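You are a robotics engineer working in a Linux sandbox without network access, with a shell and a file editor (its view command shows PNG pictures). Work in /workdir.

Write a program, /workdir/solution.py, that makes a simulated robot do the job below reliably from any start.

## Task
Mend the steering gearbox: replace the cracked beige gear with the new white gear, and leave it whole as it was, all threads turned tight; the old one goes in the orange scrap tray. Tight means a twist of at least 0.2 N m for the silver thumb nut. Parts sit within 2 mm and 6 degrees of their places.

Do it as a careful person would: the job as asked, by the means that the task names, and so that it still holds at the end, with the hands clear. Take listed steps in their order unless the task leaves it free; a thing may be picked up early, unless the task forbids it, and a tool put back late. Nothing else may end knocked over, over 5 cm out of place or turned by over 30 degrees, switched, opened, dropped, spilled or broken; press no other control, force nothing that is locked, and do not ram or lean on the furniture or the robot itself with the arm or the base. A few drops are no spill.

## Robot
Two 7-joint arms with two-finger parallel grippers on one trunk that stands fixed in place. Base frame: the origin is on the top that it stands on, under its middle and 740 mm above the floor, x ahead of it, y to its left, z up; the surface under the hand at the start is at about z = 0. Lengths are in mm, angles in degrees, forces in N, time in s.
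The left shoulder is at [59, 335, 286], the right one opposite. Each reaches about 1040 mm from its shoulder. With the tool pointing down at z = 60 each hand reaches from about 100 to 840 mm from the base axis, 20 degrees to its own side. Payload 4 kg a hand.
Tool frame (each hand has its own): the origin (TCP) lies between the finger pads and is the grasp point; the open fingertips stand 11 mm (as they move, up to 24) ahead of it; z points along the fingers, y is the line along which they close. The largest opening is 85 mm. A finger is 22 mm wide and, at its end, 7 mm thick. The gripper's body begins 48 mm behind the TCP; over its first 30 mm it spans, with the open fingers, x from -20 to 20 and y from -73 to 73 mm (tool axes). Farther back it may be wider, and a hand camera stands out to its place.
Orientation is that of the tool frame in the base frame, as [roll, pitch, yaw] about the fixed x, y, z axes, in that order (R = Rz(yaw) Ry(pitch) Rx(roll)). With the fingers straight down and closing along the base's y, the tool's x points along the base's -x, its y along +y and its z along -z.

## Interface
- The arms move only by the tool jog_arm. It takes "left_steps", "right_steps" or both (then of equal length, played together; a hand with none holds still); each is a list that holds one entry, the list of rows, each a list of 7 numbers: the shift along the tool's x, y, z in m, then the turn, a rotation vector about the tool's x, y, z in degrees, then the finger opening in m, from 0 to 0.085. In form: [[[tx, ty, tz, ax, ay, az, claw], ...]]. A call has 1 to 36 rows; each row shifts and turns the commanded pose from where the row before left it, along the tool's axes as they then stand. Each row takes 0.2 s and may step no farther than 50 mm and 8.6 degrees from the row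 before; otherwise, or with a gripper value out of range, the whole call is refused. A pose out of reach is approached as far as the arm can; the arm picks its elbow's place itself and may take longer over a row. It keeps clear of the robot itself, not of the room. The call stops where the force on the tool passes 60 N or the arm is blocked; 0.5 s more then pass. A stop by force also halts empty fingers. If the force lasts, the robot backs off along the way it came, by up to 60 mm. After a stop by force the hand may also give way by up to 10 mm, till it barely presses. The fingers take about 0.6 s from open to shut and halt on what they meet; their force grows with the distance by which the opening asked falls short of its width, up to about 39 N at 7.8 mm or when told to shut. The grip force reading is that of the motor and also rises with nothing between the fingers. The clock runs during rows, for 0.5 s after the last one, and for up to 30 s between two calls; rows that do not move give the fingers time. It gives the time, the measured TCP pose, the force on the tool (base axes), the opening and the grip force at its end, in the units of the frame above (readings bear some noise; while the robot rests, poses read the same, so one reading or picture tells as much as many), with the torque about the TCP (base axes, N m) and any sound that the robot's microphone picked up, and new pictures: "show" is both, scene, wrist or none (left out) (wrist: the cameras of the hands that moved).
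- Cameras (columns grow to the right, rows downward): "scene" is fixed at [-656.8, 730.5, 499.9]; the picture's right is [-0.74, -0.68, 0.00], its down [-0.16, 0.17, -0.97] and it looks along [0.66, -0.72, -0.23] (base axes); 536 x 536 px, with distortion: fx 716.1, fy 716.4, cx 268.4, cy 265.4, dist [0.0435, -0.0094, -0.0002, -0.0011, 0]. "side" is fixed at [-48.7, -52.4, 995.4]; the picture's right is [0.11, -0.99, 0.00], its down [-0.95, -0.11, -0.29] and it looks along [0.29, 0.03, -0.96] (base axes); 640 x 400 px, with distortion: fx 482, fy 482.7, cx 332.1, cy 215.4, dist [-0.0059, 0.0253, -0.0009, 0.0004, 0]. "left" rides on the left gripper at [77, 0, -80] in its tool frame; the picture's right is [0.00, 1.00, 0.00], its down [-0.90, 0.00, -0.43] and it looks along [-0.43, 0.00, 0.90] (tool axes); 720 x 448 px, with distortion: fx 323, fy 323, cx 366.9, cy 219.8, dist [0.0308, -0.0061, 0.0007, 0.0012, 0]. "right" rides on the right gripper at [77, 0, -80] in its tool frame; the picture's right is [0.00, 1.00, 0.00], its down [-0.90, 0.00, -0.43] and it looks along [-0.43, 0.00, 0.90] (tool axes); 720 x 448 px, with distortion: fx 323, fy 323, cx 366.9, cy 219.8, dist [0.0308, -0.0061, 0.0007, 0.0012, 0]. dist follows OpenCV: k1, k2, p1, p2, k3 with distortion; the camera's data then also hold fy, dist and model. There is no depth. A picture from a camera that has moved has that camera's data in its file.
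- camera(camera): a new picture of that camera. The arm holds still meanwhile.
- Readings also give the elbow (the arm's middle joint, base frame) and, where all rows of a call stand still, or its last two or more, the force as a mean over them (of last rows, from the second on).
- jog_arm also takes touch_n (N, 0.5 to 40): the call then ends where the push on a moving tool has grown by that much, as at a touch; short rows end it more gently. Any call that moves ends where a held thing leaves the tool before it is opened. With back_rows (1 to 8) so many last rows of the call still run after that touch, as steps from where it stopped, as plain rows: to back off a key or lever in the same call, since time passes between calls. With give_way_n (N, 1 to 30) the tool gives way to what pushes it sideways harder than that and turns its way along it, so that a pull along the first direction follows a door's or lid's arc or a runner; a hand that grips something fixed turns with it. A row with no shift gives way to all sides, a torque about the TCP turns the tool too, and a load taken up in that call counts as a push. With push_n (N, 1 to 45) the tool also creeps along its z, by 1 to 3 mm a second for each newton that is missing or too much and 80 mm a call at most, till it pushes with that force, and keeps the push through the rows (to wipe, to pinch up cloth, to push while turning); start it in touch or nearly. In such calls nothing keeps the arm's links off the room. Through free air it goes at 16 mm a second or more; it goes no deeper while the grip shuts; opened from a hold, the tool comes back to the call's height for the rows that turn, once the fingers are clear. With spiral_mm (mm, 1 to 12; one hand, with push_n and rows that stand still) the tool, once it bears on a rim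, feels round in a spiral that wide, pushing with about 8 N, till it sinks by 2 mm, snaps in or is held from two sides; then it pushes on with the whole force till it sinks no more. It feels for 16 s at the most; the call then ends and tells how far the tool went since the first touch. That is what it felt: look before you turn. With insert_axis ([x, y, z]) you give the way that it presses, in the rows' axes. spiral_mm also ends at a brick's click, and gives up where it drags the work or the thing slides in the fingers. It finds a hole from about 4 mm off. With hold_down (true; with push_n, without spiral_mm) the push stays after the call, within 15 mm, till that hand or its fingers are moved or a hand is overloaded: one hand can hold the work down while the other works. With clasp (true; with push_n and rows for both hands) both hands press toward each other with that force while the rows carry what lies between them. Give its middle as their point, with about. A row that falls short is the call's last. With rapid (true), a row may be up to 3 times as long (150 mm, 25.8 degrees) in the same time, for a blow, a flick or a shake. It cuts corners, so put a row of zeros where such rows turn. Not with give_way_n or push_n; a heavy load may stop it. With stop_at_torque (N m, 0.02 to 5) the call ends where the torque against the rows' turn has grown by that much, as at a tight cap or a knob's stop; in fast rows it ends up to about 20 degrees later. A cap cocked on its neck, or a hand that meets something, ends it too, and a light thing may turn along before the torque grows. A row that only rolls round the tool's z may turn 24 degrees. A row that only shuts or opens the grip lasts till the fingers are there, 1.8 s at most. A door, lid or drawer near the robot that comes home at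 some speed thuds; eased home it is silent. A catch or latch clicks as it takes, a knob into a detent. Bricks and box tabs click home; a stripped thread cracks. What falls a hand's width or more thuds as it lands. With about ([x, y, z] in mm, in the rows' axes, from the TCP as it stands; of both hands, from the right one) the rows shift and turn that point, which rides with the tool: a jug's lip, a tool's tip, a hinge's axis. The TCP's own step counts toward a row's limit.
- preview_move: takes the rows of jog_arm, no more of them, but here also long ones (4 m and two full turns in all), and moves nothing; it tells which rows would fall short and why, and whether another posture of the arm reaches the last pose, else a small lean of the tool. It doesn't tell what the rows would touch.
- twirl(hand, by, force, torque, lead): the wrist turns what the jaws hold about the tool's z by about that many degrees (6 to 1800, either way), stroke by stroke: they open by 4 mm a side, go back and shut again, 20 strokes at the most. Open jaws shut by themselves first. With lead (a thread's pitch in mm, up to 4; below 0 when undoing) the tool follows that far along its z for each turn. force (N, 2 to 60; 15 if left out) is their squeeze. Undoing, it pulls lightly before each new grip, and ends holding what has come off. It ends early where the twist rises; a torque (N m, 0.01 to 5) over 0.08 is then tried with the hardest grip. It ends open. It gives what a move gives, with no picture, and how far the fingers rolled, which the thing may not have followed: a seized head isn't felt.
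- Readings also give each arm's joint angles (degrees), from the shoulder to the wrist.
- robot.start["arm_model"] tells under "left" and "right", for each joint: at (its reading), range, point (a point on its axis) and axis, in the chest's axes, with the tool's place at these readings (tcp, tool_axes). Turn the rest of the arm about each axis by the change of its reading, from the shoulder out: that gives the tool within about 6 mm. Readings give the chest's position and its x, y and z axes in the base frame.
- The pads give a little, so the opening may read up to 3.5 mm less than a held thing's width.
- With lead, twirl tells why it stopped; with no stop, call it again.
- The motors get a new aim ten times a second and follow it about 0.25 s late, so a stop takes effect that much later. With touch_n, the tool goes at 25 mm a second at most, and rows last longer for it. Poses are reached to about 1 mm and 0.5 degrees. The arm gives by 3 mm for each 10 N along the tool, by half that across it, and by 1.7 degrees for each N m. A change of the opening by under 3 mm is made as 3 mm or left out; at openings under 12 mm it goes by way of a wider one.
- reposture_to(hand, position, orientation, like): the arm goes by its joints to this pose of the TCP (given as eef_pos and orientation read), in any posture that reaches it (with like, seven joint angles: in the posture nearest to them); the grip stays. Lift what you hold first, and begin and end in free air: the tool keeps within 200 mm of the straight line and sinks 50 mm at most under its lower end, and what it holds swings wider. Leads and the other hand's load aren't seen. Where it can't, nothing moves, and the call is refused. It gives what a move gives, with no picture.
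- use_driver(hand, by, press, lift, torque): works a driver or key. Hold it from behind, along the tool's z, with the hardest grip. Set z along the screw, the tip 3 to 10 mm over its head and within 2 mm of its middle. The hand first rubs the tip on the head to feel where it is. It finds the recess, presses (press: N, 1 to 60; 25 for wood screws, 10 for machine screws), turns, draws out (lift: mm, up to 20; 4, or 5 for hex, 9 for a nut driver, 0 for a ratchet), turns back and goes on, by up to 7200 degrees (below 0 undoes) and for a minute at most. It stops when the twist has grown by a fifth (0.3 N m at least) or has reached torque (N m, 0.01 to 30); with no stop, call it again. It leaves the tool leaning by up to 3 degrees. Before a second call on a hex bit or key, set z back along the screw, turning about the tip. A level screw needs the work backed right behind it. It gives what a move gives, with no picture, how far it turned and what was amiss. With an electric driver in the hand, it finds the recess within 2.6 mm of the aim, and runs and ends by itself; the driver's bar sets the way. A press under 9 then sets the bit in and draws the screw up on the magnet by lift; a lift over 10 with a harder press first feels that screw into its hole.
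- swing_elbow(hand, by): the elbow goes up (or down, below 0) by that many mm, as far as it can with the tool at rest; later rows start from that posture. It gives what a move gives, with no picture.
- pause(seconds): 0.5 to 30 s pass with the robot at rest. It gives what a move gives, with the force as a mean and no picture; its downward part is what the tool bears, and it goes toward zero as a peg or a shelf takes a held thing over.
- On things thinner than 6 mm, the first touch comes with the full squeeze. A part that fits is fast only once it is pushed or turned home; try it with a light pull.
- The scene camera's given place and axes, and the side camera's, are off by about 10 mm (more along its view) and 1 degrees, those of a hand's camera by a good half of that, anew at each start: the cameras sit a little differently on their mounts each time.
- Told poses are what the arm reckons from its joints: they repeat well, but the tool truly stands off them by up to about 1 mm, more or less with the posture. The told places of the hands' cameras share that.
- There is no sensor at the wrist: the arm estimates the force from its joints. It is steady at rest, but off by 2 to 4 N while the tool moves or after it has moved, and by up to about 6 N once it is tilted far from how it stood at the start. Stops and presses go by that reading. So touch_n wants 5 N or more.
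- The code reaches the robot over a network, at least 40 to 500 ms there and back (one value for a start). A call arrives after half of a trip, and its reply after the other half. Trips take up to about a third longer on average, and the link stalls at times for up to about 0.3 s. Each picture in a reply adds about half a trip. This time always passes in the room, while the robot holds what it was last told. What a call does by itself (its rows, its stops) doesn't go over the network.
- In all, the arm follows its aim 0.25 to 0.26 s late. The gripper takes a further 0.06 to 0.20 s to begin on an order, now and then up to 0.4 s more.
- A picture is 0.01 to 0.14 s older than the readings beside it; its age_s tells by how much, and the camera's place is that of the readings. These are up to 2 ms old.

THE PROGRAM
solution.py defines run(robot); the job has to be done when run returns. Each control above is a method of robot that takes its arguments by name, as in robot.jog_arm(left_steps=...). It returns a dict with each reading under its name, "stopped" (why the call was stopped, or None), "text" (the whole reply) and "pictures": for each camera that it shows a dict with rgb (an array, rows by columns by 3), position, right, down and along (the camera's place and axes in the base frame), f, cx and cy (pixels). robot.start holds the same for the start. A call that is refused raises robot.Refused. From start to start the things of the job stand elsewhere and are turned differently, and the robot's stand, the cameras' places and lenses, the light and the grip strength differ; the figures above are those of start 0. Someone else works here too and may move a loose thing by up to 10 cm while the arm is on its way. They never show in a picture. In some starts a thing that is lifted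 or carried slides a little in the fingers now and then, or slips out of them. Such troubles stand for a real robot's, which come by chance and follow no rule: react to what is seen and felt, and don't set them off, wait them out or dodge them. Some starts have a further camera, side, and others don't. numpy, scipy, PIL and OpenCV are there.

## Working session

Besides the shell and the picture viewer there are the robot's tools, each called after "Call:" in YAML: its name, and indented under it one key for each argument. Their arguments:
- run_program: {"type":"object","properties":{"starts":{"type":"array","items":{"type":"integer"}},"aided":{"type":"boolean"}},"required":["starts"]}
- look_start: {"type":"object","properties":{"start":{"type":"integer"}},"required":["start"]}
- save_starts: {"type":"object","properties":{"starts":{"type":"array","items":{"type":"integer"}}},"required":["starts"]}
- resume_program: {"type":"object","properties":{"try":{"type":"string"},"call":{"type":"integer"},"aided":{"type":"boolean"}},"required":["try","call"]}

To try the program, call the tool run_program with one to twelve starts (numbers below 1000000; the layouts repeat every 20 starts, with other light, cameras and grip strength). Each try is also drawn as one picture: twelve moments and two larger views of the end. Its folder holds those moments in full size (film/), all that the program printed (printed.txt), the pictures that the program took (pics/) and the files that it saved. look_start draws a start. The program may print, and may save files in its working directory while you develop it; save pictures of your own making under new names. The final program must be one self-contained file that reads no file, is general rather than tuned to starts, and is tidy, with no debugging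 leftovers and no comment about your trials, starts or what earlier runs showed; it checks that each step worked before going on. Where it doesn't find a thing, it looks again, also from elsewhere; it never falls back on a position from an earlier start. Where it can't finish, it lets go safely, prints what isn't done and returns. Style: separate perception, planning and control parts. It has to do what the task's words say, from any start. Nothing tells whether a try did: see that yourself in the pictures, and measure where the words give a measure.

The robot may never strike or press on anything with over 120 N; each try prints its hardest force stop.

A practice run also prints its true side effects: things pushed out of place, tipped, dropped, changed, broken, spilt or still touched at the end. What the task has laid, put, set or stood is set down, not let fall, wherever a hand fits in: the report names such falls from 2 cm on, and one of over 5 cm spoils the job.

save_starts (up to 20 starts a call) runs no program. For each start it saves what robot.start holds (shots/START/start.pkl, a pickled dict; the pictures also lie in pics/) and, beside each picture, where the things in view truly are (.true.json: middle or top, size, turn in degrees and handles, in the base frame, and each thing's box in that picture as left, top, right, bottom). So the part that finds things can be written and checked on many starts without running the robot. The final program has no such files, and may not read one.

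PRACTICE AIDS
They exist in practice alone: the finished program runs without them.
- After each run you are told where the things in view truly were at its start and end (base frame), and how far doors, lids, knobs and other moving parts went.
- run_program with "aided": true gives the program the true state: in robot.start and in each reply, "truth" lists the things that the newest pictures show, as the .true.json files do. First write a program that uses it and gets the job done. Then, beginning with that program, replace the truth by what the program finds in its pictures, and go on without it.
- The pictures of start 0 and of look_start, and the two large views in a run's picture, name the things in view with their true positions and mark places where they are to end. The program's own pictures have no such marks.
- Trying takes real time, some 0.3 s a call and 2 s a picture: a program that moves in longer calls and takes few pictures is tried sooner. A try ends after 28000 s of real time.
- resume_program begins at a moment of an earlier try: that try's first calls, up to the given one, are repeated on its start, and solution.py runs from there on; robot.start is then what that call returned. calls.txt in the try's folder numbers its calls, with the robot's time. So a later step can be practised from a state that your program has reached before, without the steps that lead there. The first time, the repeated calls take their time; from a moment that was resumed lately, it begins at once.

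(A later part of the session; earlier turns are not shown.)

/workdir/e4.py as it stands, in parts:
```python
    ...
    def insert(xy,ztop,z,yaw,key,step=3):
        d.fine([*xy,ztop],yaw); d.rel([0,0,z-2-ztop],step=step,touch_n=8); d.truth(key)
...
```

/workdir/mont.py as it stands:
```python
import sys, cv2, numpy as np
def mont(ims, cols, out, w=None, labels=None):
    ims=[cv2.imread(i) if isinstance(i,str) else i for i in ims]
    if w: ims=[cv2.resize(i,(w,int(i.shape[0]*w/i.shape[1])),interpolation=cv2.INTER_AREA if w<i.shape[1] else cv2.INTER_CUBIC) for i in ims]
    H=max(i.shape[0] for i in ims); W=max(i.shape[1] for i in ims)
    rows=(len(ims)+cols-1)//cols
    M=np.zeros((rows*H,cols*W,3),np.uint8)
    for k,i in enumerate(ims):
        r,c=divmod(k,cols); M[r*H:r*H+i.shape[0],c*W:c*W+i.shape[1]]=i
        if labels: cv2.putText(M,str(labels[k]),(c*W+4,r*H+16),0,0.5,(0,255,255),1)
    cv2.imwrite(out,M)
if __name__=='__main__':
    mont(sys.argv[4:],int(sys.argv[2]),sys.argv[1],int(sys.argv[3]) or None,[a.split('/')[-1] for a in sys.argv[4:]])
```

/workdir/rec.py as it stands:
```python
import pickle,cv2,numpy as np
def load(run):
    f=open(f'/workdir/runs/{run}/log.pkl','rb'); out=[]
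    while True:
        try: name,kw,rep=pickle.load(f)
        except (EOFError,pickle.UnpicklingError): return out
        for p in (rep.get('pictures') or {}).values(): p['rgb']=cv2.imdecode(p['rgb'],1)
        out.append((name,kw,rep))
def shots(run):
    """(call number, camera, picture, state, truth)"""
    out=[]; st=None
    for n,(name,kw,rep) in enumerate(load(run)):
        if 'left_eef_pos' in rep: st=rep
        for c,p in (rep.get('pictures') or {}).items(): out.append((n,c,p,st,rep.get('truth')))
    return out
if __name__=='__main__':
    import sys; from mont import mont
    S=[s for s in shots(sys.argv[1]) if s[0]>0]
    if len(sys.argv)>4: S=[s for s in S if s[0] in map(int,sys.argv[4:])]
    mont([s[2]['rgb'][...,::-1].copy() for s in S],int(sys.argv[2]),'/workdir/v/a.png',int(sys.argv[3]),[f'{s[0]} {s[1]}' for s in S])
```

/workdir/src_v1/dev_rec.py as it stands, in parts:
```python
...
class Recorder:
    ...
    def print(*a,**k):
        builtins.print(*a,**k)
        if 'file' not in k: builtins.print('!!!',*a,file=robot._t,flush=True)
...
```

Call:
run_program:
  starts: [2,3,4,5,6,7,8,9,10,11,13,21]
  aided: true

```text
start 2: the program ran to its end; ended at 1584 s after 512 calls; force stops 0; side effects: none; picture: runs/010_start2/film.png
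truly, at the start (base frame, mm): new white gear middle [178.0, 372.0, 10.0], turned 85.0 degrees; blue middle gear middle [300.0, 183.0, 76.0], turned -90.0 degrees; red output gear middle [300.0, 146.0, 93.0], turned -90.0 degrees; silver bridge plate middle [300.0, 185.0, 96.0], turned -90.0 degrees; silver thumb nut middle [268.0, 262.0, 108.0], turned -90.0 degrees; silver thumb nut middle [332.0, 262.0, 108.0], turned -90.0 degrees; silver thumb nut middle [300.0, 106.0, 108.0], turned -90.0 degrees; cracked beige gear middle [300.0, 221.0, 66.0], turned -90.0 degrees; scrap top [287.0, 7.0, 4.0], turned 157.0 degrees; motor pinion middle [300.0, 258.0, 61.0], turned to 0.0 degrees (shut 0.0, open 360.0); gearbox leaflet middle [602.0, 79.0, 133.0], turned -76.0 degrees; orange scrap tray middle [287.0, 7.0, 15.0], turned 157.0 degrees
truly, at the end (base frame, mm): new white gear middle [178.0, 372.0, 10.0], turned 85.0 degrees; blue middle gear middle [300.0, 183.0, 76.0], turned -88.0 degrees; red output gear middle [300.0, 146.0, 93.0], turned -90.0 degrees; silver bridge plate middle [362.0, 232.0, 57.0], turned -28.0 degrees; silver thumb nut middle [400.0, 379.0, 8.0], turned 53.0 degrees; silver thumb nut middle [380.0, 460.0, 8.0], turned 69.0 degrees; silver thumb nut middle [180.0, -100.0, 8.0], turned -5.0 degrees; cracked beige gear middle [300.0, 220.0, 66.0], turned -92.0 degrees; scrap top [287.0, 7.0, 4.0], turned 157.0 degrees
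truly, parts that move: motor pinion turns from 0 (shut) to 360 (open) degrees: 0 at the start, 0 to 7.1 on the way, 7.1 at the end
Trying to take off the bridge: the left hand stopped in row 6 (left hand): the held thing left the tool; the commanded pose is now the measured one
Trying to take off the bridge: the bridge is not to be seen
Trying to take off the bridge: the bridge is not to be seen
Trying to take off the bridge: the bridge is not to be seen
Trying to take off the bridge: the bridge is not to be seen
Not done: take off the bridge; take off the red gear; take off the blue gear; put the cracked gear in the tray; fit the new gear; fit the blue gear; fit the red gear; fit the bridge; screw nut 3 tight; screw nut 2 tight; screw nut 1 tight

start 3: the program ran to its end; ended at 699 s after 393 calls; force stops 0; side effects: none; picture: runs/010_start3/film.png
truly, at the start (base frame, mm): new white gear middle [256.0, 215.0, 10.0], turned -92.0 degrees; blue middle gear middle [150.0, 133.0, 76.0], turned -90.0 degrees; red output gear middle [150.0, 96.0, 93.0], turned -90.0 degrees; silver bridge plate middle [150.0, 135.0, 96.0], turned -90.0 degrees; silver thumb nut middle [118.0, 212.0, 108.0], turned -90.0 degrees; silver thumb nut middle [182.0, 212.0, 108.0], turned -90.0 degrees; silver thumb nut middle [150.0, 56.0, 108.0], turned -90.0 degrees; cracked beige gear middle [150.0, 171.0, 66.0], turned -90.0 degrees; scrap top [150.0, -140.0, 4.0], turned -90.0 degrees; gearbox leaflet middle [471.0, 113.0, 133.0], turned -90.0 degrees; motor pinion middle [150.0, 208.0, 61.0], turned to 0.0 degrees (shut 0.0, open 360.0); orange scrap tray middle [150.0, -140.0, 15.0], turned -90.0 degrees
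truly, at the end (base frame, mm): new white gear middle [256.0, 215.0, 10.0], turned -92.0 degrees; blue middle gear middle [280.0, -160.0, 10.0], turned -125.0 degrees; red output gear middle [280.0, 81.0, 17.0], turned -109.0 degrees; silver bridge plate middle [321.0, -261.0, 4.0], turned -135.0 degrees; silver thumb nut middle [261.0, 301.0, 8.0], turned 68.0 degrees; silver thumb nut middle [281.0, -19.0, 8.0], turned 52.0 degrees; silver thumb nut middle [281.0, -79.0, 8.0], turned 28.0 degrees; cracked beige gear middle [460.0, -200.0, 10.0], turned -38.0 degrees; scrap top [150.0, -140.0, 4.0], turned -90.0 degrees
truly, parts that move: motor pinion turns from 0 (shut) to 360 (open) degrees: 0 at the start, 0 to 0 on the way, 0 at the end
Trying to put the cracked gear in the tray: the left hand stopped in row 26 (left hand): the arm was blocked (hand on something outside); the commanded pose is now the measured one
Trying to put the cracked gear in the tray: jog_arm was refused: row 1 steps farther than a row can; nothing moved
Trying to put the cracked gear in the tray: jog_arm was refused: row 1 steps farther than a row can; nothing moved
Trying to put the cracked gear in the tray: jog_arm was refused: row 1 steps farther than a row can; nothing moved
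Trying to put the cracked gear in the tray: jog_arm was refused: row 1 steps farther than a row can; nothing moved
Trying to move the hands clear: jog_arm was refused: row 1 steps farther than a row can; nothing moved
Trying to move the hands clear: jog_arm was refused: row 1 steps farther than a row can; nothing moved
Trying to move the hands clear: jog_arm was refused: row 1 steps farther than a row can; nothing moved
Trying to move the hands clear: jog_arm was refused: row 1 steps farther than a row can; nothing moved
Trying to move the hands clear: jog_arm was refused: row 1 steps farther than a row can; nothing moved
Not done: put the cracked gear in the tray; fit the new gear; fit the blue gear; fit the red gear; fit the bridge; screw nut 3 tight; screw nut 2 tight; screw nut 1 tight

start 4: the program ran to its end; ended at 1366 s after 626 calls; force stops 0; side effects: none; picture: runs/010_start4/film.png
truly, at the start (base frame, mm): new white gear middle [185.0, -172.0, 10.0], turned -178.0 degrees; blue middle gear middle [300.0, -317.0, 76.0], turned -90.0 degrees; red output gear middle [300.0, -354.0, 93.0], turned -90.0 degrees; silver bridge plate middle [300.0, -315.0, 96.0], turned -90.0 degrees; silver thumb nut middle [268.0, -238.0, 108.0], turned -90.0 degrees; silver thumb nut middle [332.0, -238.0, 108.0], turned -90.0 degrees; silver thumb nut middle [300.0, -394.0, 108.0], turned -90.0 degrees; cracked beige gear middle [300.0, -279.0, 66.0], turned -90.0 degrees; scrap top [300.0, -590.0, 4.0], turned -90.0 degrees; gearbox leaflet middle [516.0, -208.0, 133.0], turned -84.0 degrees; orange scrap tray middle [300.0, -590.0, 15.0], turned -90.0 degrees; motor pinion middle [300.0, -242.0, 61.0], turned to 0.0 degrees (shut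 0.0, open 360.0)
truly, at the end (base frame, mm): new white gear middle [300.0, -280.0, 66.0], turned 62.0 degrees; blue middle gear middle [300.0, -317.0, 76.0], turned -126.0 degrees; red output gear middle [300.0, -354.0, 93.0], turned -89.0 degrees; silver bridge plate middle [300.0, -315.0, 96.0], turned -90.0 degrees; silver thumb nut middle [268.0, -238.0, 108.0], turned -152.0 degrees; silver thumb nut middle [332.0, -238.0, 108.0], turned 1.0 degrees; silver thumb nut middle [300.0, -394.0, 108.0], turned 118.0 degrees; cracked beige gear middle [299.0, -594.0, 14.0], turned -96.0 degrees; scrap top [300.0, -590.0, 4.0], turned -90.0 degrees
truly, parts that move: motor pinion turns from 0 (shut) to 360 (open) degrees: 0 at the start, 0 to 0 on the way, 0 at the end
The gearbox is mended.

start 5: the program ran to its end; ended at 1261 s after 591 calls; force stops 0; side effects: none; picture: runs/010_start5/film.png
truly, at the start (base frame, mm): new white gear middle [287.0, 561.0, 10.0], turned 166.0 degrees; blue middle gear middle [300.0, 283.0, 76.0], turned -90.0 degrees; red output gear middle [300.0, 246.0, 93.0], turned -90.0 degrees; silver bridge plate middle [300.0, 285.0, 96.0], turned -90.0 degrees; silver thumb nut middle [268.0, 362.0, 108.0], turned -90.0 degrees; silver thumb nut middle [332.0, 362.0, 108.0], turned -90.0 degrees; silver thumb nut middle [300.0, 206.0, 108.0], turned -90.0 degrees; cracked beige gear middle [300.0, 321.0, 66.0], turned -90.0 degrees; scrap top [300.0, 10.0, 4.0], turned -90.0 degrees; motor pinion middle [300.0, 358.0, 61.0], turned to 0.0 degrees (shut 0.0, open 360.0); gearbox leaflet middle [519.0, 357.0, 133.0], turned -103.0 degrees; orange scrap tray middle [300.0, 10.0, 15.0], turned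 -90.0 degrees
truly, at the end (base frame, mm): new white gear middle [300.0, 320.0, 66.0], turned -159.0 degrees; blue middle gear middle [300.0, 283.0, 76.0], turned -103.0 degrees; red output gear middle [300.0, 246.0, 93.0], turned -85.0 degrees; silver bridge plate middle [300.0, 285.0, 96.0], turned -90.0 degrees; silver thumb nut middle [268.0, 362.0, 108.0], turned -10.0 degrees; silver thumb nut middle [332.0, 362.0, 108.0], turned 103.0 degrees; silver thumb nut middle [300.0, 206.0, 108.0], turned 131.0 degrees; cracked beige gear middle [300.0, 11.0, 14.0], turned -111.0 degrees; scrap top [300.0, 10.0, 4.0], turned -90.0 degrees
truly, parts that move: motor pinion turns from 0 (shut) to 360 (open) degrees: 0 at the start, 0 to 0 on the way, 0 at the end
The gearbox is mended.

start 6: the program ran to its end; ended at 1293 s after 636 calls; force stops 0; side effects: none; picture: runs/010_start6/film.png
truly, at the start (base frame, mm): new white gear middle [246.0, 119.0, 10.0], turned 60.0 degrees; blue middle gear middle [150.0, 83.0, 76.0], turned -90.0 degrees; red output gear middle [150.0, 46.0, 93.0], turned -90.0 degrees; silver bridge plate middle [150.0, 85.0, 96.0], turned -90.0 degrees; silver thumb nut middle [118.0, 162.0, 108.0], turned -90.0 degrees; silver thumb nut middle [182.0, 162.0, 108.0], turned -90.0 degrees; silver thumb nut middle [150.0, 6.0, 108.0], turned -90.0 degrees; cracked beige gear middle [150.0, 121.0, 66.0], turned -90.0 degrees; scrap top [150.0, -190.0, 4.0], turned -90.0 degrees; gearbox leaflet middle [461.0, 39.0, 133.0], turned -74.0 degrees; motor pinion middle [150.0, 158.0, 61.0], turned to 0.0 degrees (shut 0.0, open 360.0); orange scrap tray middle [150.0, -190.0, 15.0], turned -90.0 degrees
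truly, at the end (base frame, mm): new white gear middle [150.0, 120.0, 66.0], turned 146.0 degrees; blue middle gear middle [150.0, 84.0, 76.0], turned -79.0 degrees; red output gear middle [150.0, 46.0, 93.0], turned -151.0 degrees; silver bridge plate middle [150.0, 86.0, 96.0], turned -90.0 degrees; silver thumb nut middle [118.0, 162.0, 108.0], turned 54.0 degrees; silver thumb nut middle [182.0, 162.0, 108.0], turned 146.0 degrees; silver thumb nut middle [150.0, 6.0, 108.0], turned 90.0 degrees; cracked beige gear middle [149.0, -192.0, 14.0], turned -91.0 degrees; scrap top [150.0, -190.0, 4.0], turned -90.0 degrees
truly, parts that move: motor pinion turns from 0 (shut) to 360 (open) degrees: 0 at the start, 0 to 0 on the way, 0 at the end
The gearbox is mended.

start 7: the program ran to its end; ended at 1302 s after 586 calls; force stops 0; side effects: none; picture: runs/010_start7/film.png
truly, at the start (base frame, mm): new white gear middle [173.0, 184.0, 10.0], turned 11.0 degrees; blue middle gear middle [200.0, -17.0, 76.0], turned -90.0 degrees; red output gear middle [200.0, -54.0, 93.0], turned -90.0 degrees; silver bridge plate middle [200.0, -15.0, 96.0], turned -90.0 degrees; silver thumb nut middle [168.0, 62.0, 108.0], turned -90.0 degrees; silver thumb nut middle [232.0, 62.0, 108.0], turned -90.0 degrees; silver thumb nut middle [200.0, -94.0, 108.0], turned -90.0 degrees; cracked beige gear middle [200.0, 21.0, 66.0], turned -90.0 degrees; scrap top [200.0, -290.0, 4.0], turned -90.0 degrees; gearbox leaflet middle [495.0, -93.0, 133.0], turned -105.0 degrees; motor pinion middle [200.0, 58.0, 61.0], turned to 0.0 degrees (shut 0.0, open 360.0); orange scrap tray middle [200.0, -290.0, 15.0], turned -90.0 degrees
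truly, at the end (base frame, mm): new white gear middle [200.0, 21.0, 66.0], turned 48.0 degrees; blue middle gear middle [200.0, -16.0, 76.0], turned -79.0 degrees; red output gear middle [200.0, -54.0, 93.0], turned -80.0 degrees; silver bridge plate middle [200.0, -15.0, 96.0], turned -90.0 degrees; silver thumb nut middle [168.0, 62.0, 108.0], turned 121.0 degrees; silver thumb nut middle [232.0, 62.0, 108.0], turned 84.0 degrees; silver thumb nut middle [200.0, -94.0, 108.0], turned 38.0 degrees; cracked beige gear middle [201.0, -291.0, 14.0], turned -85.0 degrees; scrap top [200.0, -290.0, 4.0], turned -90.0 degrees
truly, parts that move: motor pinion turns from 0 (shut) to 360 (open) degrees: 0 at the start, 0 to 0 on the way, 0 at the end
The gearbox is mended.

start 8: the program ran to its end; ended at 769 s after 463 calls; force stops 0; side effects: none; picture: runs/010_start8/film.png
truly, at the start (base frame, mm): new white gear middle [281.0, 64.0, 10.0], turned -45.0 degrees; blue middle gear middle [150.0, 133.0, 76.0], turned -90.0 degrees; red output gear middle [150.0, 96.0, 93.0], turned -90.0 degrees; silver bridge plate middle [150.0, 135.0, 96.0], turned -90.0 degrees; silver thumb nut middle [118.0, 212.0, 108.0], turned -90.0 degrees; silver thumb nut middle [182.0, 212.0, 108.0], turned -90.0 degrees; silver thumb nut middle [150.0, 56.0, 108.0], turned -90.0 degrees; cracked beige gear middle [150.0, 171.0, 66.0], turned -90.0 degrees; scrap top [150.0, -140.0, 4.0], turned -90.0 degrees; gearbox leaflet middle [474.0, 59.0, 133.0], turned -84.0 degrees; motor pinion middle [150.0, 208.0, 61.0], turned to 0.0 degrees (shut 0.0, open 360.0); orange scrap tray middle [150.0, -140.0, 15.0], turned -90.0 degrees
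truly, at the end (base frame, mm): new white gear middle [281.0, 64.0, 10.0], turned -45.0 degrees; blue middle gear middle [360.0, -221.0, 10.0], turned -82.0 degrees; red output gear middle [300.0, -120.0, 17.0], turned -110.0 degrees; silver bridge plate middle [219.0, 320.0, 4.0], turned -165.0 degrees; silver thumb nut middle [281.0, 259.0, 8.0], turned 43.0 degrees; silver thumb nut middle [280.0, 180.0, 8.0], turned -45.0 degrees; silver thumb nut middle [280.0, -40.0, 8.0], turned 22.0 degrees; cracked beige gear middle [320.0, -420.0, 10.0], turned 158.0 degrees; scrap top [150.0, -140.0, 4.0], turned -90.0 degrees
truly, parts that move: motor pinion turns from 0 (shut) to 360 (open) degrees: 0 at the start, 0 to 0 on the way, 0 at the end
Trying to put the cracked gear in the tray: there is no room for the cracked gear
Trying to put the cracked gear in the tray: there is no room for the cracked gear
Trying to put the cracked gear in the tray: there is no room for the cracked gear
Trying to put the cracked gear in the tray: there is no room for the cracked gear
Trying to put the cracked gear in the tray: there is no room for the cracked gear
Not done: put the cracked gear in the tray; fit the new gear; fit the blue gear; fit the red gear; fit the bridge; screw nut 3 tight; screw nut 2 tight; screw nut 1 tight

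start 9: the program ran to its end; ended at 791 s after 400 calls; force stops 0; side effects: none; picture: runs/010_start9/film.png
truly, at the start (base frame, mm): new white gear middle [93.0, 14.0, 10.0], turned 3.0 degrees; blue middle gear middle [200.0, -17.0, 76.0], turned -90.0 degrees; red output gear middle [200.0, -54.0, 93.0], turned -90.0 degrees; silver bridge plate middle [200.0, -15.0, 96.0], turned -90.0 degrees; silver thumb nut middle [168.0, 62.0, 108.0], turned -90.0 degrees; silver thumb nut middle [232.0, 62.0, 108.0], turned -90.0 degrees; silver thumb nut middle [200.0, -94.0, 108.0], turned -90.0 degrees; cracked beige gear middle [200.0, 21.0, 66.0], turned -90.0 degrees; scrap top [200.0, -290.0, 4.0], turned -90.0 degrees; gearbox leaflet middle [458.0, 87.0, 133.0], turned -72.0 degrees; orange scrap tray middle [200.0, -290.0, 15.0], turned -90.0 degrees; motor pinion middle [200.0, 58.0, 61.0], turned to 0.0 degrees (shut 0.0, open 360.0); blue filament spool middle [540.0, -530.0, 28.0], turned 180.0 degrees
truly, at the end (base frame, mm): new white gear middle [200.0, 21.0, 66.0], turned -35.0 degrees; blue middle gear middle [200.0, -16.0, 76.0], turned -86.0 degrees; red output gear middle [200.0, -54.0, 93.0], turned -79.0 degrees; silver bridge plate middle [308.0, -13.0, 4.0], turned -105.0 degrees; silver thumb nut middle [281.0, -181.0, 8.0], turned -4.0 degrees; silver thumb nut middle [380.0, 440.0, 8.0], turned 115.0 degrees; silver thumb nut middle [319.0, -261.0, 8.0], turned 72.0 degrees; cracked beige gear middle [198.0, -291.0, 14.0], turned -54.0 degrees; scrap top [200.0, -290.0, 4.0], turned -90.0 degrees
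truly, parts that move: motor pinion turns from 0 (shut) to 360 (open) degrees: 0 at the start, 0 to 0 on the way, 0 at the end
Trying to fit the bridge: the left hand stopped in row 34 (left hand): the held thing left the tool; the commanded pose is now the measured one
Trying to fit the bridge: no hand can get at the bridge
Trying to fit the bridge: no hand can get at the bridge
Trying to fit the bridge: no hand can get at the bridge
Trying to fit the bridge: no hand can get at the bridge
Not done: fit the bridge; screw nut 3 tight; screw nut 2 tight; screw nut 1 tight

start 10: the program ran to its end; ended at 1188 s after 583 calls; force stops 0; side effects: none; picture: runs/010_start10/film.png
truly, at the start (base frame, mm): new white gear middle [222.0, 540.0, 10.0], turned -149.0 degrees; blue middle gear middle [300.0, 283.0, 76.0], turned -90.0 degrees; red output gear middle [300.0, 246.0, 93.0], turned -90.0 degrees; silver bridge plate middle [300.0, 285.0, 96.0], turned -90.0 degrees; silver thumb nut middle [268.0, 362.0, 108.0], turned -90.0 degrees; silver thumb nut middle [332.0, 362.0, 108.0], turned -90.0 degrees; silver thumb nut middle [300.0, 206.0, 108.0], turned -90.0 degrees; cracked beige gear middle [300.0, 321.0, 66.0], turned -90.0 degrees; scrap top [300.0, 10.0, 4.0], turned -90.0 degrees; gearbox leaflet middle [513.0, 306.0, 133.0], turned -102.0 degrees; motor pinion middle [300.0, 358.0, 61.0], turned to 0.0 degrees (shut 0.0, open 360.0); orange scrap tray middle [300.0, 10.0, 15.0], turned -90.0 degrees
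truly, at the end (base frame, mm): new white gear middle [300.0, 321.0, 66.0], turned -118.0 degrees; blue middle gear middle [300.0, 284.0, 76.0], turned -79.0 degrees; red output gear middle [300.0, 246.0, 93.0], turned -109.0 degrees; silver bridge plate middle [300.0, 285.0, 96.0], turned -90.0 degrees; silver thumb nut middle [268.0, 362.0, 108.0], turned 52.0 degrees; silver thumb nut middle [332.0, 362.0, 108.0], turned 114.0 degrees; silver thumb nut middle [300.0, 206.0, 108.0], turned 131.0 degrees; cracked beige gear middle [304.0, 8.0, 14.0], turned -111.0 degrees; scrap top [300.0, 10.0, 4.0], turned -90.0 degrees
truly, parts that move: motor pinion turns from 0 (shut) to 360 (open) degrees: 0 at the start, 0 to 0 on the way, 0 at the end
The gearbox is mended.

start 11: the program ran to its end; ended at 1269 s after 582 calls; force stops 0; side effects: none; picture: runs/010_start11/film.png
truly, at the start (base frame, mm): new white gear middle [-2.0, 232.0, 10.0], turned -89.0 degrees; blue middle gear middle [150.0, 33.0, 76.0], turned -90.0 degrees; red output gear middle [150.0, -4.0, 93.0], turned -90.0 degrees; silver bridge plate middle [150.0, 35.0, 96.0], turned -90.0 degrees; silver thumb nut middle [118.0, 112.0, 108.0], turned -90.0 degrees; silver thumb nut middle [182.0, 112.0, 108.0], turned -90.0 degrees; silver thumb nut middle [150.0, -44.0, 108.0], turned -90.0 degrees; cracked beige gear middle [150.0, 71.0, 66.0], turned -90.0 degrees; scrap top [116.0, -136.0, 4.0], turned -31.0 degrees; gearbox leaflet middle [421.0, 120.0, 133.0], turned -94.0 degrees; motor pinion middle [150.0, 108.0, 61.0], turned to 0.0 degrees (shut 0.0, open 360.0); orange scrap tray middle [116.0, -136.0, 15.0], turned -31.0 degrees
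truly, at the end (base frame, mm): new white gear middle [150.0, 71.0, 66.0], turned 159.0 degrees; blue middle gear middle [150.0, 33.0, 76.0], turned -113.0 degrees; red output gear middle [150.0, -4.0, 93.0], turned -52.0 degrees; silver bridge plate middle [150.0, 35.0, 96.0], turned -90.0 degrees; silver thumb nut middle [118.0, 112.0, 108.0], turned 111.0 degrees; silver thumb nut middle [182.0, 112.0, 108.0], turned 56.0 degrees; silver thumb nut middle [150.0, -44.0, 108.0], turned 133.0 degrees; cracked beige gear middle [117.0, -137.0, 14.0], turned -83.0 degrees; scrap top [116.0, -136.0, 4.0], turned -31.0 degrees
truly, parts that move: motor pinion turns from 0 (shut) to 360 (open) degrees: 0 at the start, 0 to 0 on the way, 0 at the end
The gearbox is mended.

start 13: the program ran to its end; ended at 1355 s after 795 calls; force stops 0; side effects: none; picture: runs/010_start13/film.png
truly, at the start (base frame, mm): new white gear middle [16.0, 150.0, 10.0], turned -150.0 degrees; blue middle gear middle [150.0, 133.0, 76.0], turned -90.0 degrees; red output gear middle [150.0, 96.0, 93.0], turned -90.0 degrees; silver bridge plate middle [150.0, 135.0, 96.0], turned -90.0 degrees; silver thumb nut middle [118.0, 212.0, 108.0], turned -90.0 degrees; silver thumb nut middle [182.0, 212.0, 108.0], turned -90.0 degrees; silver thumb nut middle [150.0, 56.0, 108.0], turned -90.0 degrees; cracked beige gear middle [150.0, 171.0, 66.0], turned -90.0 degrees; scrap top [150.0, -140.0, 4.0], turned -90.0 degrees; gearbox leaflet middle [469.0, 122.0, 133.0], turned -103.0 degrees; motor pinion middle [150.0, 208.0, 61.0], turned to 0.0 degrees (shut 0.0, open 360.0); orange scrap tray middle [150.0, -140.0, 15.0], turned -90.0 degrees
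truly, at the end (base frame, mm): new white gear middle [150.0, 171.0, 66.0], turned -145.0 degrees; blue middle gear middle [150.0, 133.0, 76.0], turned -82.0 degrees; red output gear middle [150.0, 96.0, 93.0], turned -79.0 degrees; silver bridge plate middle [150.0, 135.0, 96.0], turned -90.0 degrees; silver thumb nut middle [118.0, 212.0, 108.0], turned -4.0 degrees; silver thumb nut middle [182.0, 212.0, 108.0], turned -7.0 degrees; silver thumb nut middle [150.0, 56.0, 108.0], turned 118.0 degrees; cracked beige gear middle [149.0, -141.0, 14.0], turned -75.0 degrees; scrap top [150.0, -140.0, 4.0], turned -90.0 degrees
truly, parts that move: motor pinion turns from 0 (shut) to 360 (open) degrees: 0 at the start, 0 to 0 on the way, 0 at the end
The gearbox is mended.

start 21: the program ran to its end; ended at 1244 s after 615 calls; force stops 0; side effects: none; picture: runs/010_start21/film.png
truly, at the start (base frame, mm): new white gear middle [174.0, 288.0, 10.0], turned -167.0 degrees; blue middle gear middle [300.0, 283.0, 76.0], turned -90.0 degrees; red output gear middle [300.0, 246.0, 93.0], turned -90.0 degrees; silver bridge plate middle [300.0, 285.0, 96.0], turned -90.0 degrees; silver thumb nut middle [268.0, 362.0, 108.0], turned -90.0 degrees; silver thumb nut middle [332.0, 362.0, 108.0], turned -90.0 degrees; silver thumb nut middle [300.0, 206.0, 108.0], turned -90.0 degrees; cracked beige gear middle [300.0, 321.0, 66.0], turned -90.0 degrees; scrap top [300.0, 10.0, 4.0], turned -90.0 degrees; orange scrap tray middle [300.0, 10.0, 15.0], turned -90.0 degrees; gearbox leaflet middle [544.0, 190.0, 133.0], turned -95.0 degrees; motor pinion middle [300.0, 358.0, 61.0], turned to 0.0 degrees (shut 0.0, open 360.0)
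truly, at the end (base frame, mm): new white gear middle [300.0, 320.0, 66.0], turned -7.0 degrees; blue middle gear middle [300.0, 283.0, 76.0], turned -97.0 degrees; red output gear middle [300.0, 246.0, 93.0], turned -116.0 degrees; silver bridge plate middle [300.0, 284.0, 96.0], turned -90.0 degrees; silver thumb nut middle [268.0, 362.0, 108.0], turned 123.0 degrees; silver thumb nut middle [332.0, 362.0, 108.0], turned 112.0 degrees; silver thumb nut middle [300.0, 206.0, 108.0], turned 146.0 degrees; cracked beige gear middle [293.0, 11.0, 14.0], turned 23.0 degrees; scrap top [300.0, 10.0, 4.0], turned -90.0 degrees
truly, parts that move: motor pinion turns from 0 (shut) to 360 (open) degrees: 0 at the start, 0 to 0 on the way, 0 at the end
The gearbox is mended.
```

```bash
cd /workdir; for s in 2 9; do grep -B7 -A3 "left the tool" runs/010_start$s/trace.txt | grep -v '!!!' | cut -c1-150 | head -12; echo; done; grep -B8 -A8 "blocked" runs/010_start3/trace.txt | cut -c1-170 | head -22
```

```text
#211 575 l n1  p[299.3,200.1,116.4] o[0.1,0.0,-90.3] F[1.5,-1.1,0.0] Tz0.31 w43.9 q[-110,-23,-122,132,-31,39,102]  
#212 576 l n1  p[300.4,199.5,117.5] o[0.2,0.0,-89.8] F[0.8,-1.3,-0.3] Tz0.22 w43.9 q[-110,-23,-122,132,-31,40,101]  
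#213 577 l n1  p[300.3,199.7,117.4] o[0.1,0.0,-89.8] F[1.2,-0.9,-0.2] Tz0.11 w28.1 q[-110,-23,-122,132,-31,40,101]  
#214 580 l n7  p[300.1,199.8,157.6] o[0.2,0.0,-89.8] F[0.3,-0.2,-3.8] Tz-0.07 w28.1 q[-103,-17,-116,128,-21,46,91]  
#215 581 l n1  p[300.1,199.0,191.6] o[-0.2,-0.1,-89.9] F[0.8,-0.5,-2.4] Tz-0.11 w28.1 q[-96,-13,-111,124,-15,52,84]  
#216 camera {'camera': 'left'} 
    in hand bridge 0.48 [-0.47  0.21] 0.15 Hold(offset=array([ 14.99554266,   0.        , -25.4       ]), yaw=np.float64(179.7959813667441), lean=np.f
#217 584 l n17  p[261.3,248.8,191.5] o[-0.1,-0.2,-51.3] F[1.7,-1.5,-0.3] Tz0.19 w0.0 q[-60,-7,-72,132,-9,50,44] stopped in row 6 (left hand): the held
#218 586 l n1  p[261.4,248.8,191.5] o[-0.1,-0.1,-51.4] F[1.7,-1.1,-0.4] Tz0.2 w30.0 q[-60,-7,-73,132,-9,50,44]  
#219 588 l n6  p[310.5,197.5,322.9] o[0.0,0.0,-51.4] F[0.4,0.4,-1.1] Tz-0.09 w30.0 q[-59,-10,-73,105,-10,78,39]  
#220 camera {'camera': 'left'} 

#389 763 l n3 {'touch_n': 7.0} p[326.8,512.3,25.2] o[0.1,-0.3,30.4] F[0.2,0.9,-1.2] Tz-0.07 w43.6 q[-6,38,40,131,-56,29,60]  
#390 764 l n1  p[327.1,512.3,25.2] o[-0.1,0.1,30.3] F[0.2,0.7,-0.7] Tz-0.12 w43.6 q[-6,39,40,131,-55,29,60]  
#391 765 l n1  p[326.9,512.3,25.1] o[-0.2,0.1,30.4] F[0.0,0.4,-0.9] Tz-0.14 w27.9 q[-6,39,40,131,-55,29,60]  
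#392 767 l n7  p[327.5,512.5,65.2] o[-0.1,0.1,30.3] F[-0.7,0.2,-3.5] Tz-0.21 w27.9 q[0,34,48,129,-45,36,51]  
#393 768 l n1  p[327.1,511.8,99.8] o[0.2,0.0,30.4] F[1.1,0.4,-2.6] Tz-0.14 w27.9 q[6,29,54,128,-37,40,44]  
#394 camera {'camera': 'left'} 
    in hand bridge 0.51 [0.12 0.13] -0.15 Hold(offset=array([ 15.12936458,   0.        , -25.1       ]), yaw=np.float64(179.9496509329091), lean=np.fl
#395 776 l n35  p[238.3,-0.6,191.6] o[0.1,0.1,-89.9] F[-1.6,-0.9,-2.1] Tz-0.22 w0.0 q[62,17,1,110,0,54,29] stopped in row 34 (left hand): the held thi
#396 777 l n1  p[238.1,-0.3,191.5] o[0.1,0.1,-89.9] F[-2.0,-0.4,-1.8] Tz-0.19 w30.0 q[62,17,1,110,0,54,29]  
#397 779 l n6  p[238.0,-56.3,323.1] o[0.1,0.1,-90.0] F[-0.4,1.1,0.0] Tz-0.16 w30.0 q[65,16,-1,84,0,80,25]  
#398 camera {'camera': 'left'} 

#376 675 r n4  p[459.2,-199.8,45.2] o[0.0,0.1,135.1] F[-2.4,-1.6,0.4] Tz0.04 w25.5 q[21,37,4,111,-4,32,121]  
#377 677 r n5 {'touch_n': 7.0} p[459.6,-199.6,33.5] o[-0.2,0.1,135.2] F[-1.2,-0.8,-0.8] Tz0.07 w25.5 q[20,38,3,112,-4,30,121] stopped in row 5 (right hand): the force on 
#378 678 r n1  p[459.6,-199.7,33.4] o[0.3,-0.1,135.1] F[-1.2,0.0,-0.3] Tz0.0 w38.5 q[20,39,3,111,-4,31,121]  
#379 680 r n4  p[459.9,-200.3,108.5] o[-0.3,-0.4,135.1] F[0.1,1.3,0.4] Tz0.11 w38.5 q[19,30,2,108,-3,42,120]  
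#380 camera {'camera': 'right'} 
#381 688 r n36  p[6.5,-736.0,336.9] o[-0.1,-0.1,-95.1] F[0.7,0.0,0.3] Tz0.05 w38.5 q[-52,21,66,87,-19,84,23]  
#382 690 r n1  p[-25.4,-740.5,337.5] o[-0.2,-0.1,-101.7] F[-0.1,1.1,-0.5] Tz-0.03 w38.5 q[-56,23,68,85,-21,86,22]  
#383 692 l n1  p[-97.3,719.8,336.0] o[-0.1,-0.3,111.9] F[1.4,1.6,1.2] Tz-0.21 w37.5 q[-78,18,48,85,-14,83,14]  
#384 698 l n36  p[514.8,569.3,344.0] o[8.7,-2.2,2.0] F[-1.6,1.3,2.0] Tz-0.16 w37.5 q[-19,24,7,70,4,81,23] stopped in row 26 (left hand): the arm was blocked (hand on some
!!! Trying to put the cracked gear in the tray: the left hand stopped in row 26 (left hand): the arm was blocked (hand on something outside); the commanded pose is now th
!!! Trying to put the cracked gear in the tray: jog_arm was refused: row 1 steps farther than a row can; nothing moved
!!! Trying to put the cracked gear in the tray: jog_arm was refused: row 1 steps farther than a row can; nothing moved
!!! Trying to put the cracked gear in the tray: jog_arm was refused: row 1 steps farther than a row can; nothing moved
!!! Trying to put the cracked gear in the tray: jog_arm was refused: row 1 steps farther than a row can; nothing moved
!!! Trying to move the hands clear: jog_arm was refused: row 1 steps farther than a row can; nothing moved
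!!! Trying to move the hands clear: jog_arm was refused: row 1 steps farther than a row can; nothing moved
!!! Trying to move the hands clear: jog_arm was refused: row 1 steps farther than a row can; nothing moved
!!! Trying to move the hands clear: jog_arm was refused: row 1 steps farther than a row can; nothing moved
```

View /workdir/runs/010_start2/film.png

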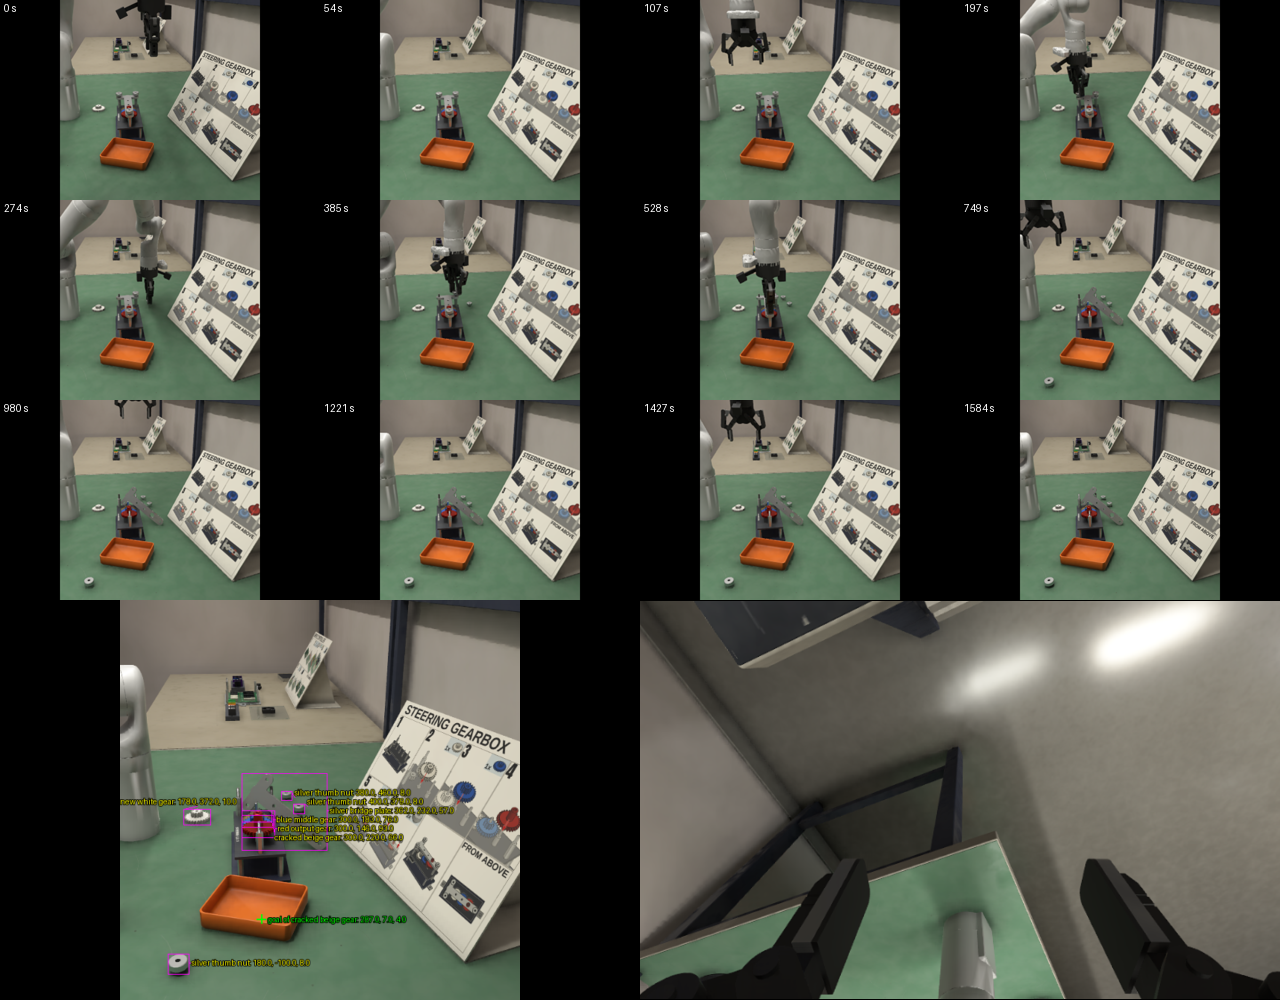

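```bash
cd /workdir && for s in 2 3 4 5 6 7 8 9 10 11 13 21; do echo "== $s g=$(python3 - <<EOF
import rec,numpy as np
L=rec.load('010_start$s'); print(np.round(np.median([max(x[2]['left_grip_force'],x[2]['right_grip_force']) for x in L if 'left_grip_force' in x[2] and max(x[2]['left_grip_force'],x[2]['right_grip_force'])>20]),0))
EOF
) $(grep -E '^    (slide|spiral|tight)' runs/010_start$s/trace.txt | sed 's/^ *//; s/slide //; s/ gear//; s/nut /n/' | awk '{if($1=="tight") printf "T%.2f%s ",$2,substr($3,1,1); else printf "%s ", $0"|"}')"; grep "in hand" runs/010_start$s/trace.txt | sed 's/ Hold.*//; s/    in hand //; s/\[//; s/\]//' | awk '{x=$(NF-2); y=$(NF-1); if (x*x+y*y>2.2 || $(NF-3)<0.3) printf "   %s;", $0} END{print ""}'; done
```

```text
== 2 g=51.0 

== 3 g=38.0 
   nut 1 0.43 -1.58  0.57 0.0;
== 4 g=46.0 new 0 -0.1| blue 0 0.0| red 0 -0.2| bridge 0 -0.4| n3 0 -0.8| T-0.22T n2 0 -0.3| T-0.12T n1 0 -0.2| T-0.26T 
   nut 2 0.25 -1.79  0.36 0.0;
== 5 g=54.0 new 0 0.2| blue 0 0.1| red 0 -0.2| bridge 0 19.0| spiral -0.4| n3 0 0.1| T-0.17T n2 0 3.9| spiral 0.1| T-0.16T n1 0 -1.4| T-0.17T 
   nut 2 0.58 -1.57 -0.59 0.0;
== 6 g=51.0 new 0 0.1| blue 0 0.0| red 0 -0.1| bridge 0 -0.4| n3 0 -0.8| T-0.18T n2 0 -0.3| T-0.20T n1 0 -0.9| T-0.22T 
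   cracked gear 0.66 -1.7  -0.38 0.0;
== 7 g=49.0 new 0 -0.2| blue 0 -0.1| red 0 -0.3| bridge 0 0.0| n3 0 -0.3| T-0.15T n2 0 -0.1| T0.48F T-0.14T n1 0 -0.5| T-0.18T 
   nut 2 0.6 -1.64  0.4  0.0;   bridge 0.74 -1.5   0.53 0.0;
== 8 g=40.0 

== 9 g=44.0 new 0 0.5| blue 0 0.2| red 0 0.2| 

== 10 g=47.0 new 0 39.2| spiral 0.0| blue 0 -0.4| red 0 -0.3| bridge 0 -0.3| n3 0 -0.7| T-0.18T n2 0 -0.1| T-0.21T n1 0 -0.4| T-0.15T 

== 11 g=48.0 new 0 0.0| blue 0 -0.1| red 0 0.1| bridge 0 -0.1| n3 0 0.0| T-0.15T n2 0 -0.3| T-0.18T n1 0 -0.1| T-0.20T 
   red gear 0.29 -0.07 -0.03 0.0;
== 13 g=51.0 new 0 -0.1| blue 0 0.1| red 0 0.0| bridge 0 0.0| n3 0 -0.2| T0.07F T-0.15T n2 0 -0.4| T-0.20T n1 0 -0.2| T0.17F T-0.11T 
   nut 2 0.38 -1.58 -0.46 0.0;
== 21 g=48.0 new 0 -0.3| blue 0 -0.1| red 0 -0.2| bridge 0 -0.3| n3 0 -2.6| T-0.16T n2 0 0.0| T-0.20T n1 0 -0.1| T-0.18T 
   nut 3 0.33 -2.36  0.47 0.0;
```

```bash
cd /workdir && cat > /tmp/t/carry.py <<'EOF'
import sys; sys.path.insert(0,'/workdir')
import rec,numpy as np,pickle
def load(run):
    f=open(f'/workdir/runs/{run}/log.pkl','rb'); out=[]
    while True:
        try: out.append(pickle.load(f))
        except Exception: return out
for run in sys.argv[1:]:
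    L=load(run); out=[]; cur=None; prev=None
    for n,(name,kw,rep) in enumerate(L):
        if name!='jog_arm': continue
        h='left' if 'left_steps' in kw else 'right'; w=rep[h+'_gripper_width']; z=rep[h+'_eef_pos'][2]; claw=kw[h+'_steps'][0][-1][6]
        if claw==0 and cur is None and w>10: cur=dict(w=w,z=z,t=rep['t'],zmax=z,F=[],touch=None)
        elif cur and claw==0:
            cur['zmax']=max(cur['zmax'],z)
            if 'touch_n' in kw: cur['touch']=z
            if w<4: out.append(f"[{cur['w']} LOST {rep['t']-cur['t']:.0f}s]"); cur=None
        elif cur and claw>0:
            if cur['zmax']>cur['z']+30:
                out.append(f"{cur['w']}:{cur['z']:.0f}>{cur['touch'] or 0:.1f}"+(f"({rep['t']-cur['t']:.0f}s)" if cur['w']>27 else ''))
            cur=None
    print(run[4:],' '.join(out))
EOF
python3 /tmp/t/carry.py 008_start1 010_start{2,9,3,8,4,5,6,7,10,11,13,21}
```

```text
start1 24.8:134>28.4 24.8:133>26.9 24.5:133>27.1 28.1:116>24.7(18s) 15.6:117>43.3 25.7:100>34.4 25.7:90>38.1 25.7:35>35.1 25.7:34>89.9 25.7:34>99.4 15.6:42>119.0 [28.1 LOST 9s]
start2 24.8:134>27.9 24.4:133>27.2 24.8:133>27.4 [28.1 LOST 7s]
start9 24.4:134>28.0 24.8:134>27.3 24.4:134>27.6 27.9:117>25.0(15s) 15.6:117>40.9 25.6:99>33.5 25.6:90>37.6 25.6:35>35.0 25.6:34>90.3 25.6:34>100.2 15.6:41>117.1 [27.9 LOST 10s]
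start3 24.8:133>26.8 24.8:133>27.2 24.8:134>28.6 28.0:116>24.3(11s) 15.5:116>40.6 25.5:99>33.6 25.5:90>33.5
start8 24.9:134>27.7 24.9:134>27.9 24.9:134>27.6 28.1:117>25.0(12s) 15.7:117>41.0 25.5:99>33.3 25.5:90>34.0 25.5:34>33.6 25.5:33>33.2 25.5:34>33.6 25.5:34>33.4
start4 24.8:134>27.9 24.5:134>28.3 24.8:133>27.2 27.9:116>24.3(12s) 15.5:117>40.8 25.7:100>33.9 25.7:89>37.1 25.7:34>89.7 25.7:34>100.0 16.1:42>117.3 27.9:25>116.4(14s) 24.8:28>133.1 24.8:28>133.2 24.8:28>133.4
start5 24.8:134>27.5 24.8:133>27.3 24.3:134>27.9 28.0:117>24.7(14s) 15.7:117>40.6 25.6:99>32.7 25.6:90>37.5 25.6:34>89.9 25.6:34>99.9 16.0:41>116.5 28.0:25>135.8(25s) 24.8:27>133.4 24.8:27>136.8 24.8:28>132.9
start6 24.9:134>27.7 24.9:134>27.5 24.9:134>28.4 27.9:117>24.9(12s) 15.6:117>40.7 25.5:99>33.4 25.5:90>33.7 25.5:34>37.2 25.5:34>90.0 25.5:34>100.4 15.6:41>116.8 27.9:25>116.9(10s) 24.9:28>132.9 24.9:28>133.9 24.3:27>131.7
start7 24.8:133>27.5 24.5:133>27.2 24.5:134>28.2 28.1:117>25.0(11s) 15.7:116>40.5 25.6:100>33.8 25.6:90>37.7 25.6:33>88.6 25.6:34>99.5 15.7:41>116.7 28.1:25>116.9(16s) 24.5:28>133.6 24.5:28>134.4 24.8:28>133.6
start10 24.8:134>27.2 24.8:134>27.4 24.5:133>27.2 27.9:117>25.0(17s) 15.5:118>41.6 25.7:100>33.8 25.7:89>37.5 25.7:34>129.4 25.7:34>99.7 16.1:42>117.2 27.9:25>116.9(20s) 24.8:28>132.9 24.5:28>133.9 24.8:28>133.1
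start11 24.8:134>27.8 24.8:133>27.4 24.8:134>27.8 28.0:117>24.8(14s) 15.6:117>41.0 25.6:100>33.5 25.6:89>37.0 25.6:33>88.8 25.6:34>100.0 16.0:41>117.2 28.0:24>116.4(16s) 24.8:26>132.4 24.8:27>133.1 24.8:28>133.5
start13 24.4:133>27.4 24.8:133>27.1 24.8:134>27.6 28.0:117>24.9(11s) 15.6:118>41.7 25.6:99>33.4 25.6:89>32.9 25.6:33>37.3 25.6:34>89.7 25.6:34>100.2 15.6:41>117.3 28.0:25>116.7(11s) 24.4:27>133.1 24.8:28>133.4 24.4:28>133.5
start21 24.8:134>27.4 24.8:134>27.9 24.4:134>28.0 28.1:117>24.7(15s) 15.5:116>40.6 25.7:100>33.9 25.7:89>37.2 25.7:35>32.6 25.7:34>89.2 25.7:34>100.0 15.8:41>117.1 28.1:25>116.4(18s) 24.8:27>130.7 24.8:28>133.5 24.8:27>133.3
```

```bash
cd /workdir && ls runs/010_start3/film | head -20; python3 - <<'EOF'
import cv2,numpy as np,glob
from mont import mont
ims=[cv2.imread(glob.glob(f'shots/{n}/pics/*scene.png')[0])[...,::-1].copy() for n in (3,8,13,6)]
ims+=[cv2.imread(f)[...,::-1].copy() for f in sorted(glob.glob('runs/010_start3/film/*'))[-2:]]
mont(ims,3,'v/a.png',480,['3','8','13','6','end','end'])
EOF
```

```text
00_0s.png
01_30s.png
02_65s.png
03_100s.png
04_148s.png
05_184s.png
06_243s.png
07_302s.png
08_376s.png
09_465s.png
10_575s.png
11_699s.png
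```

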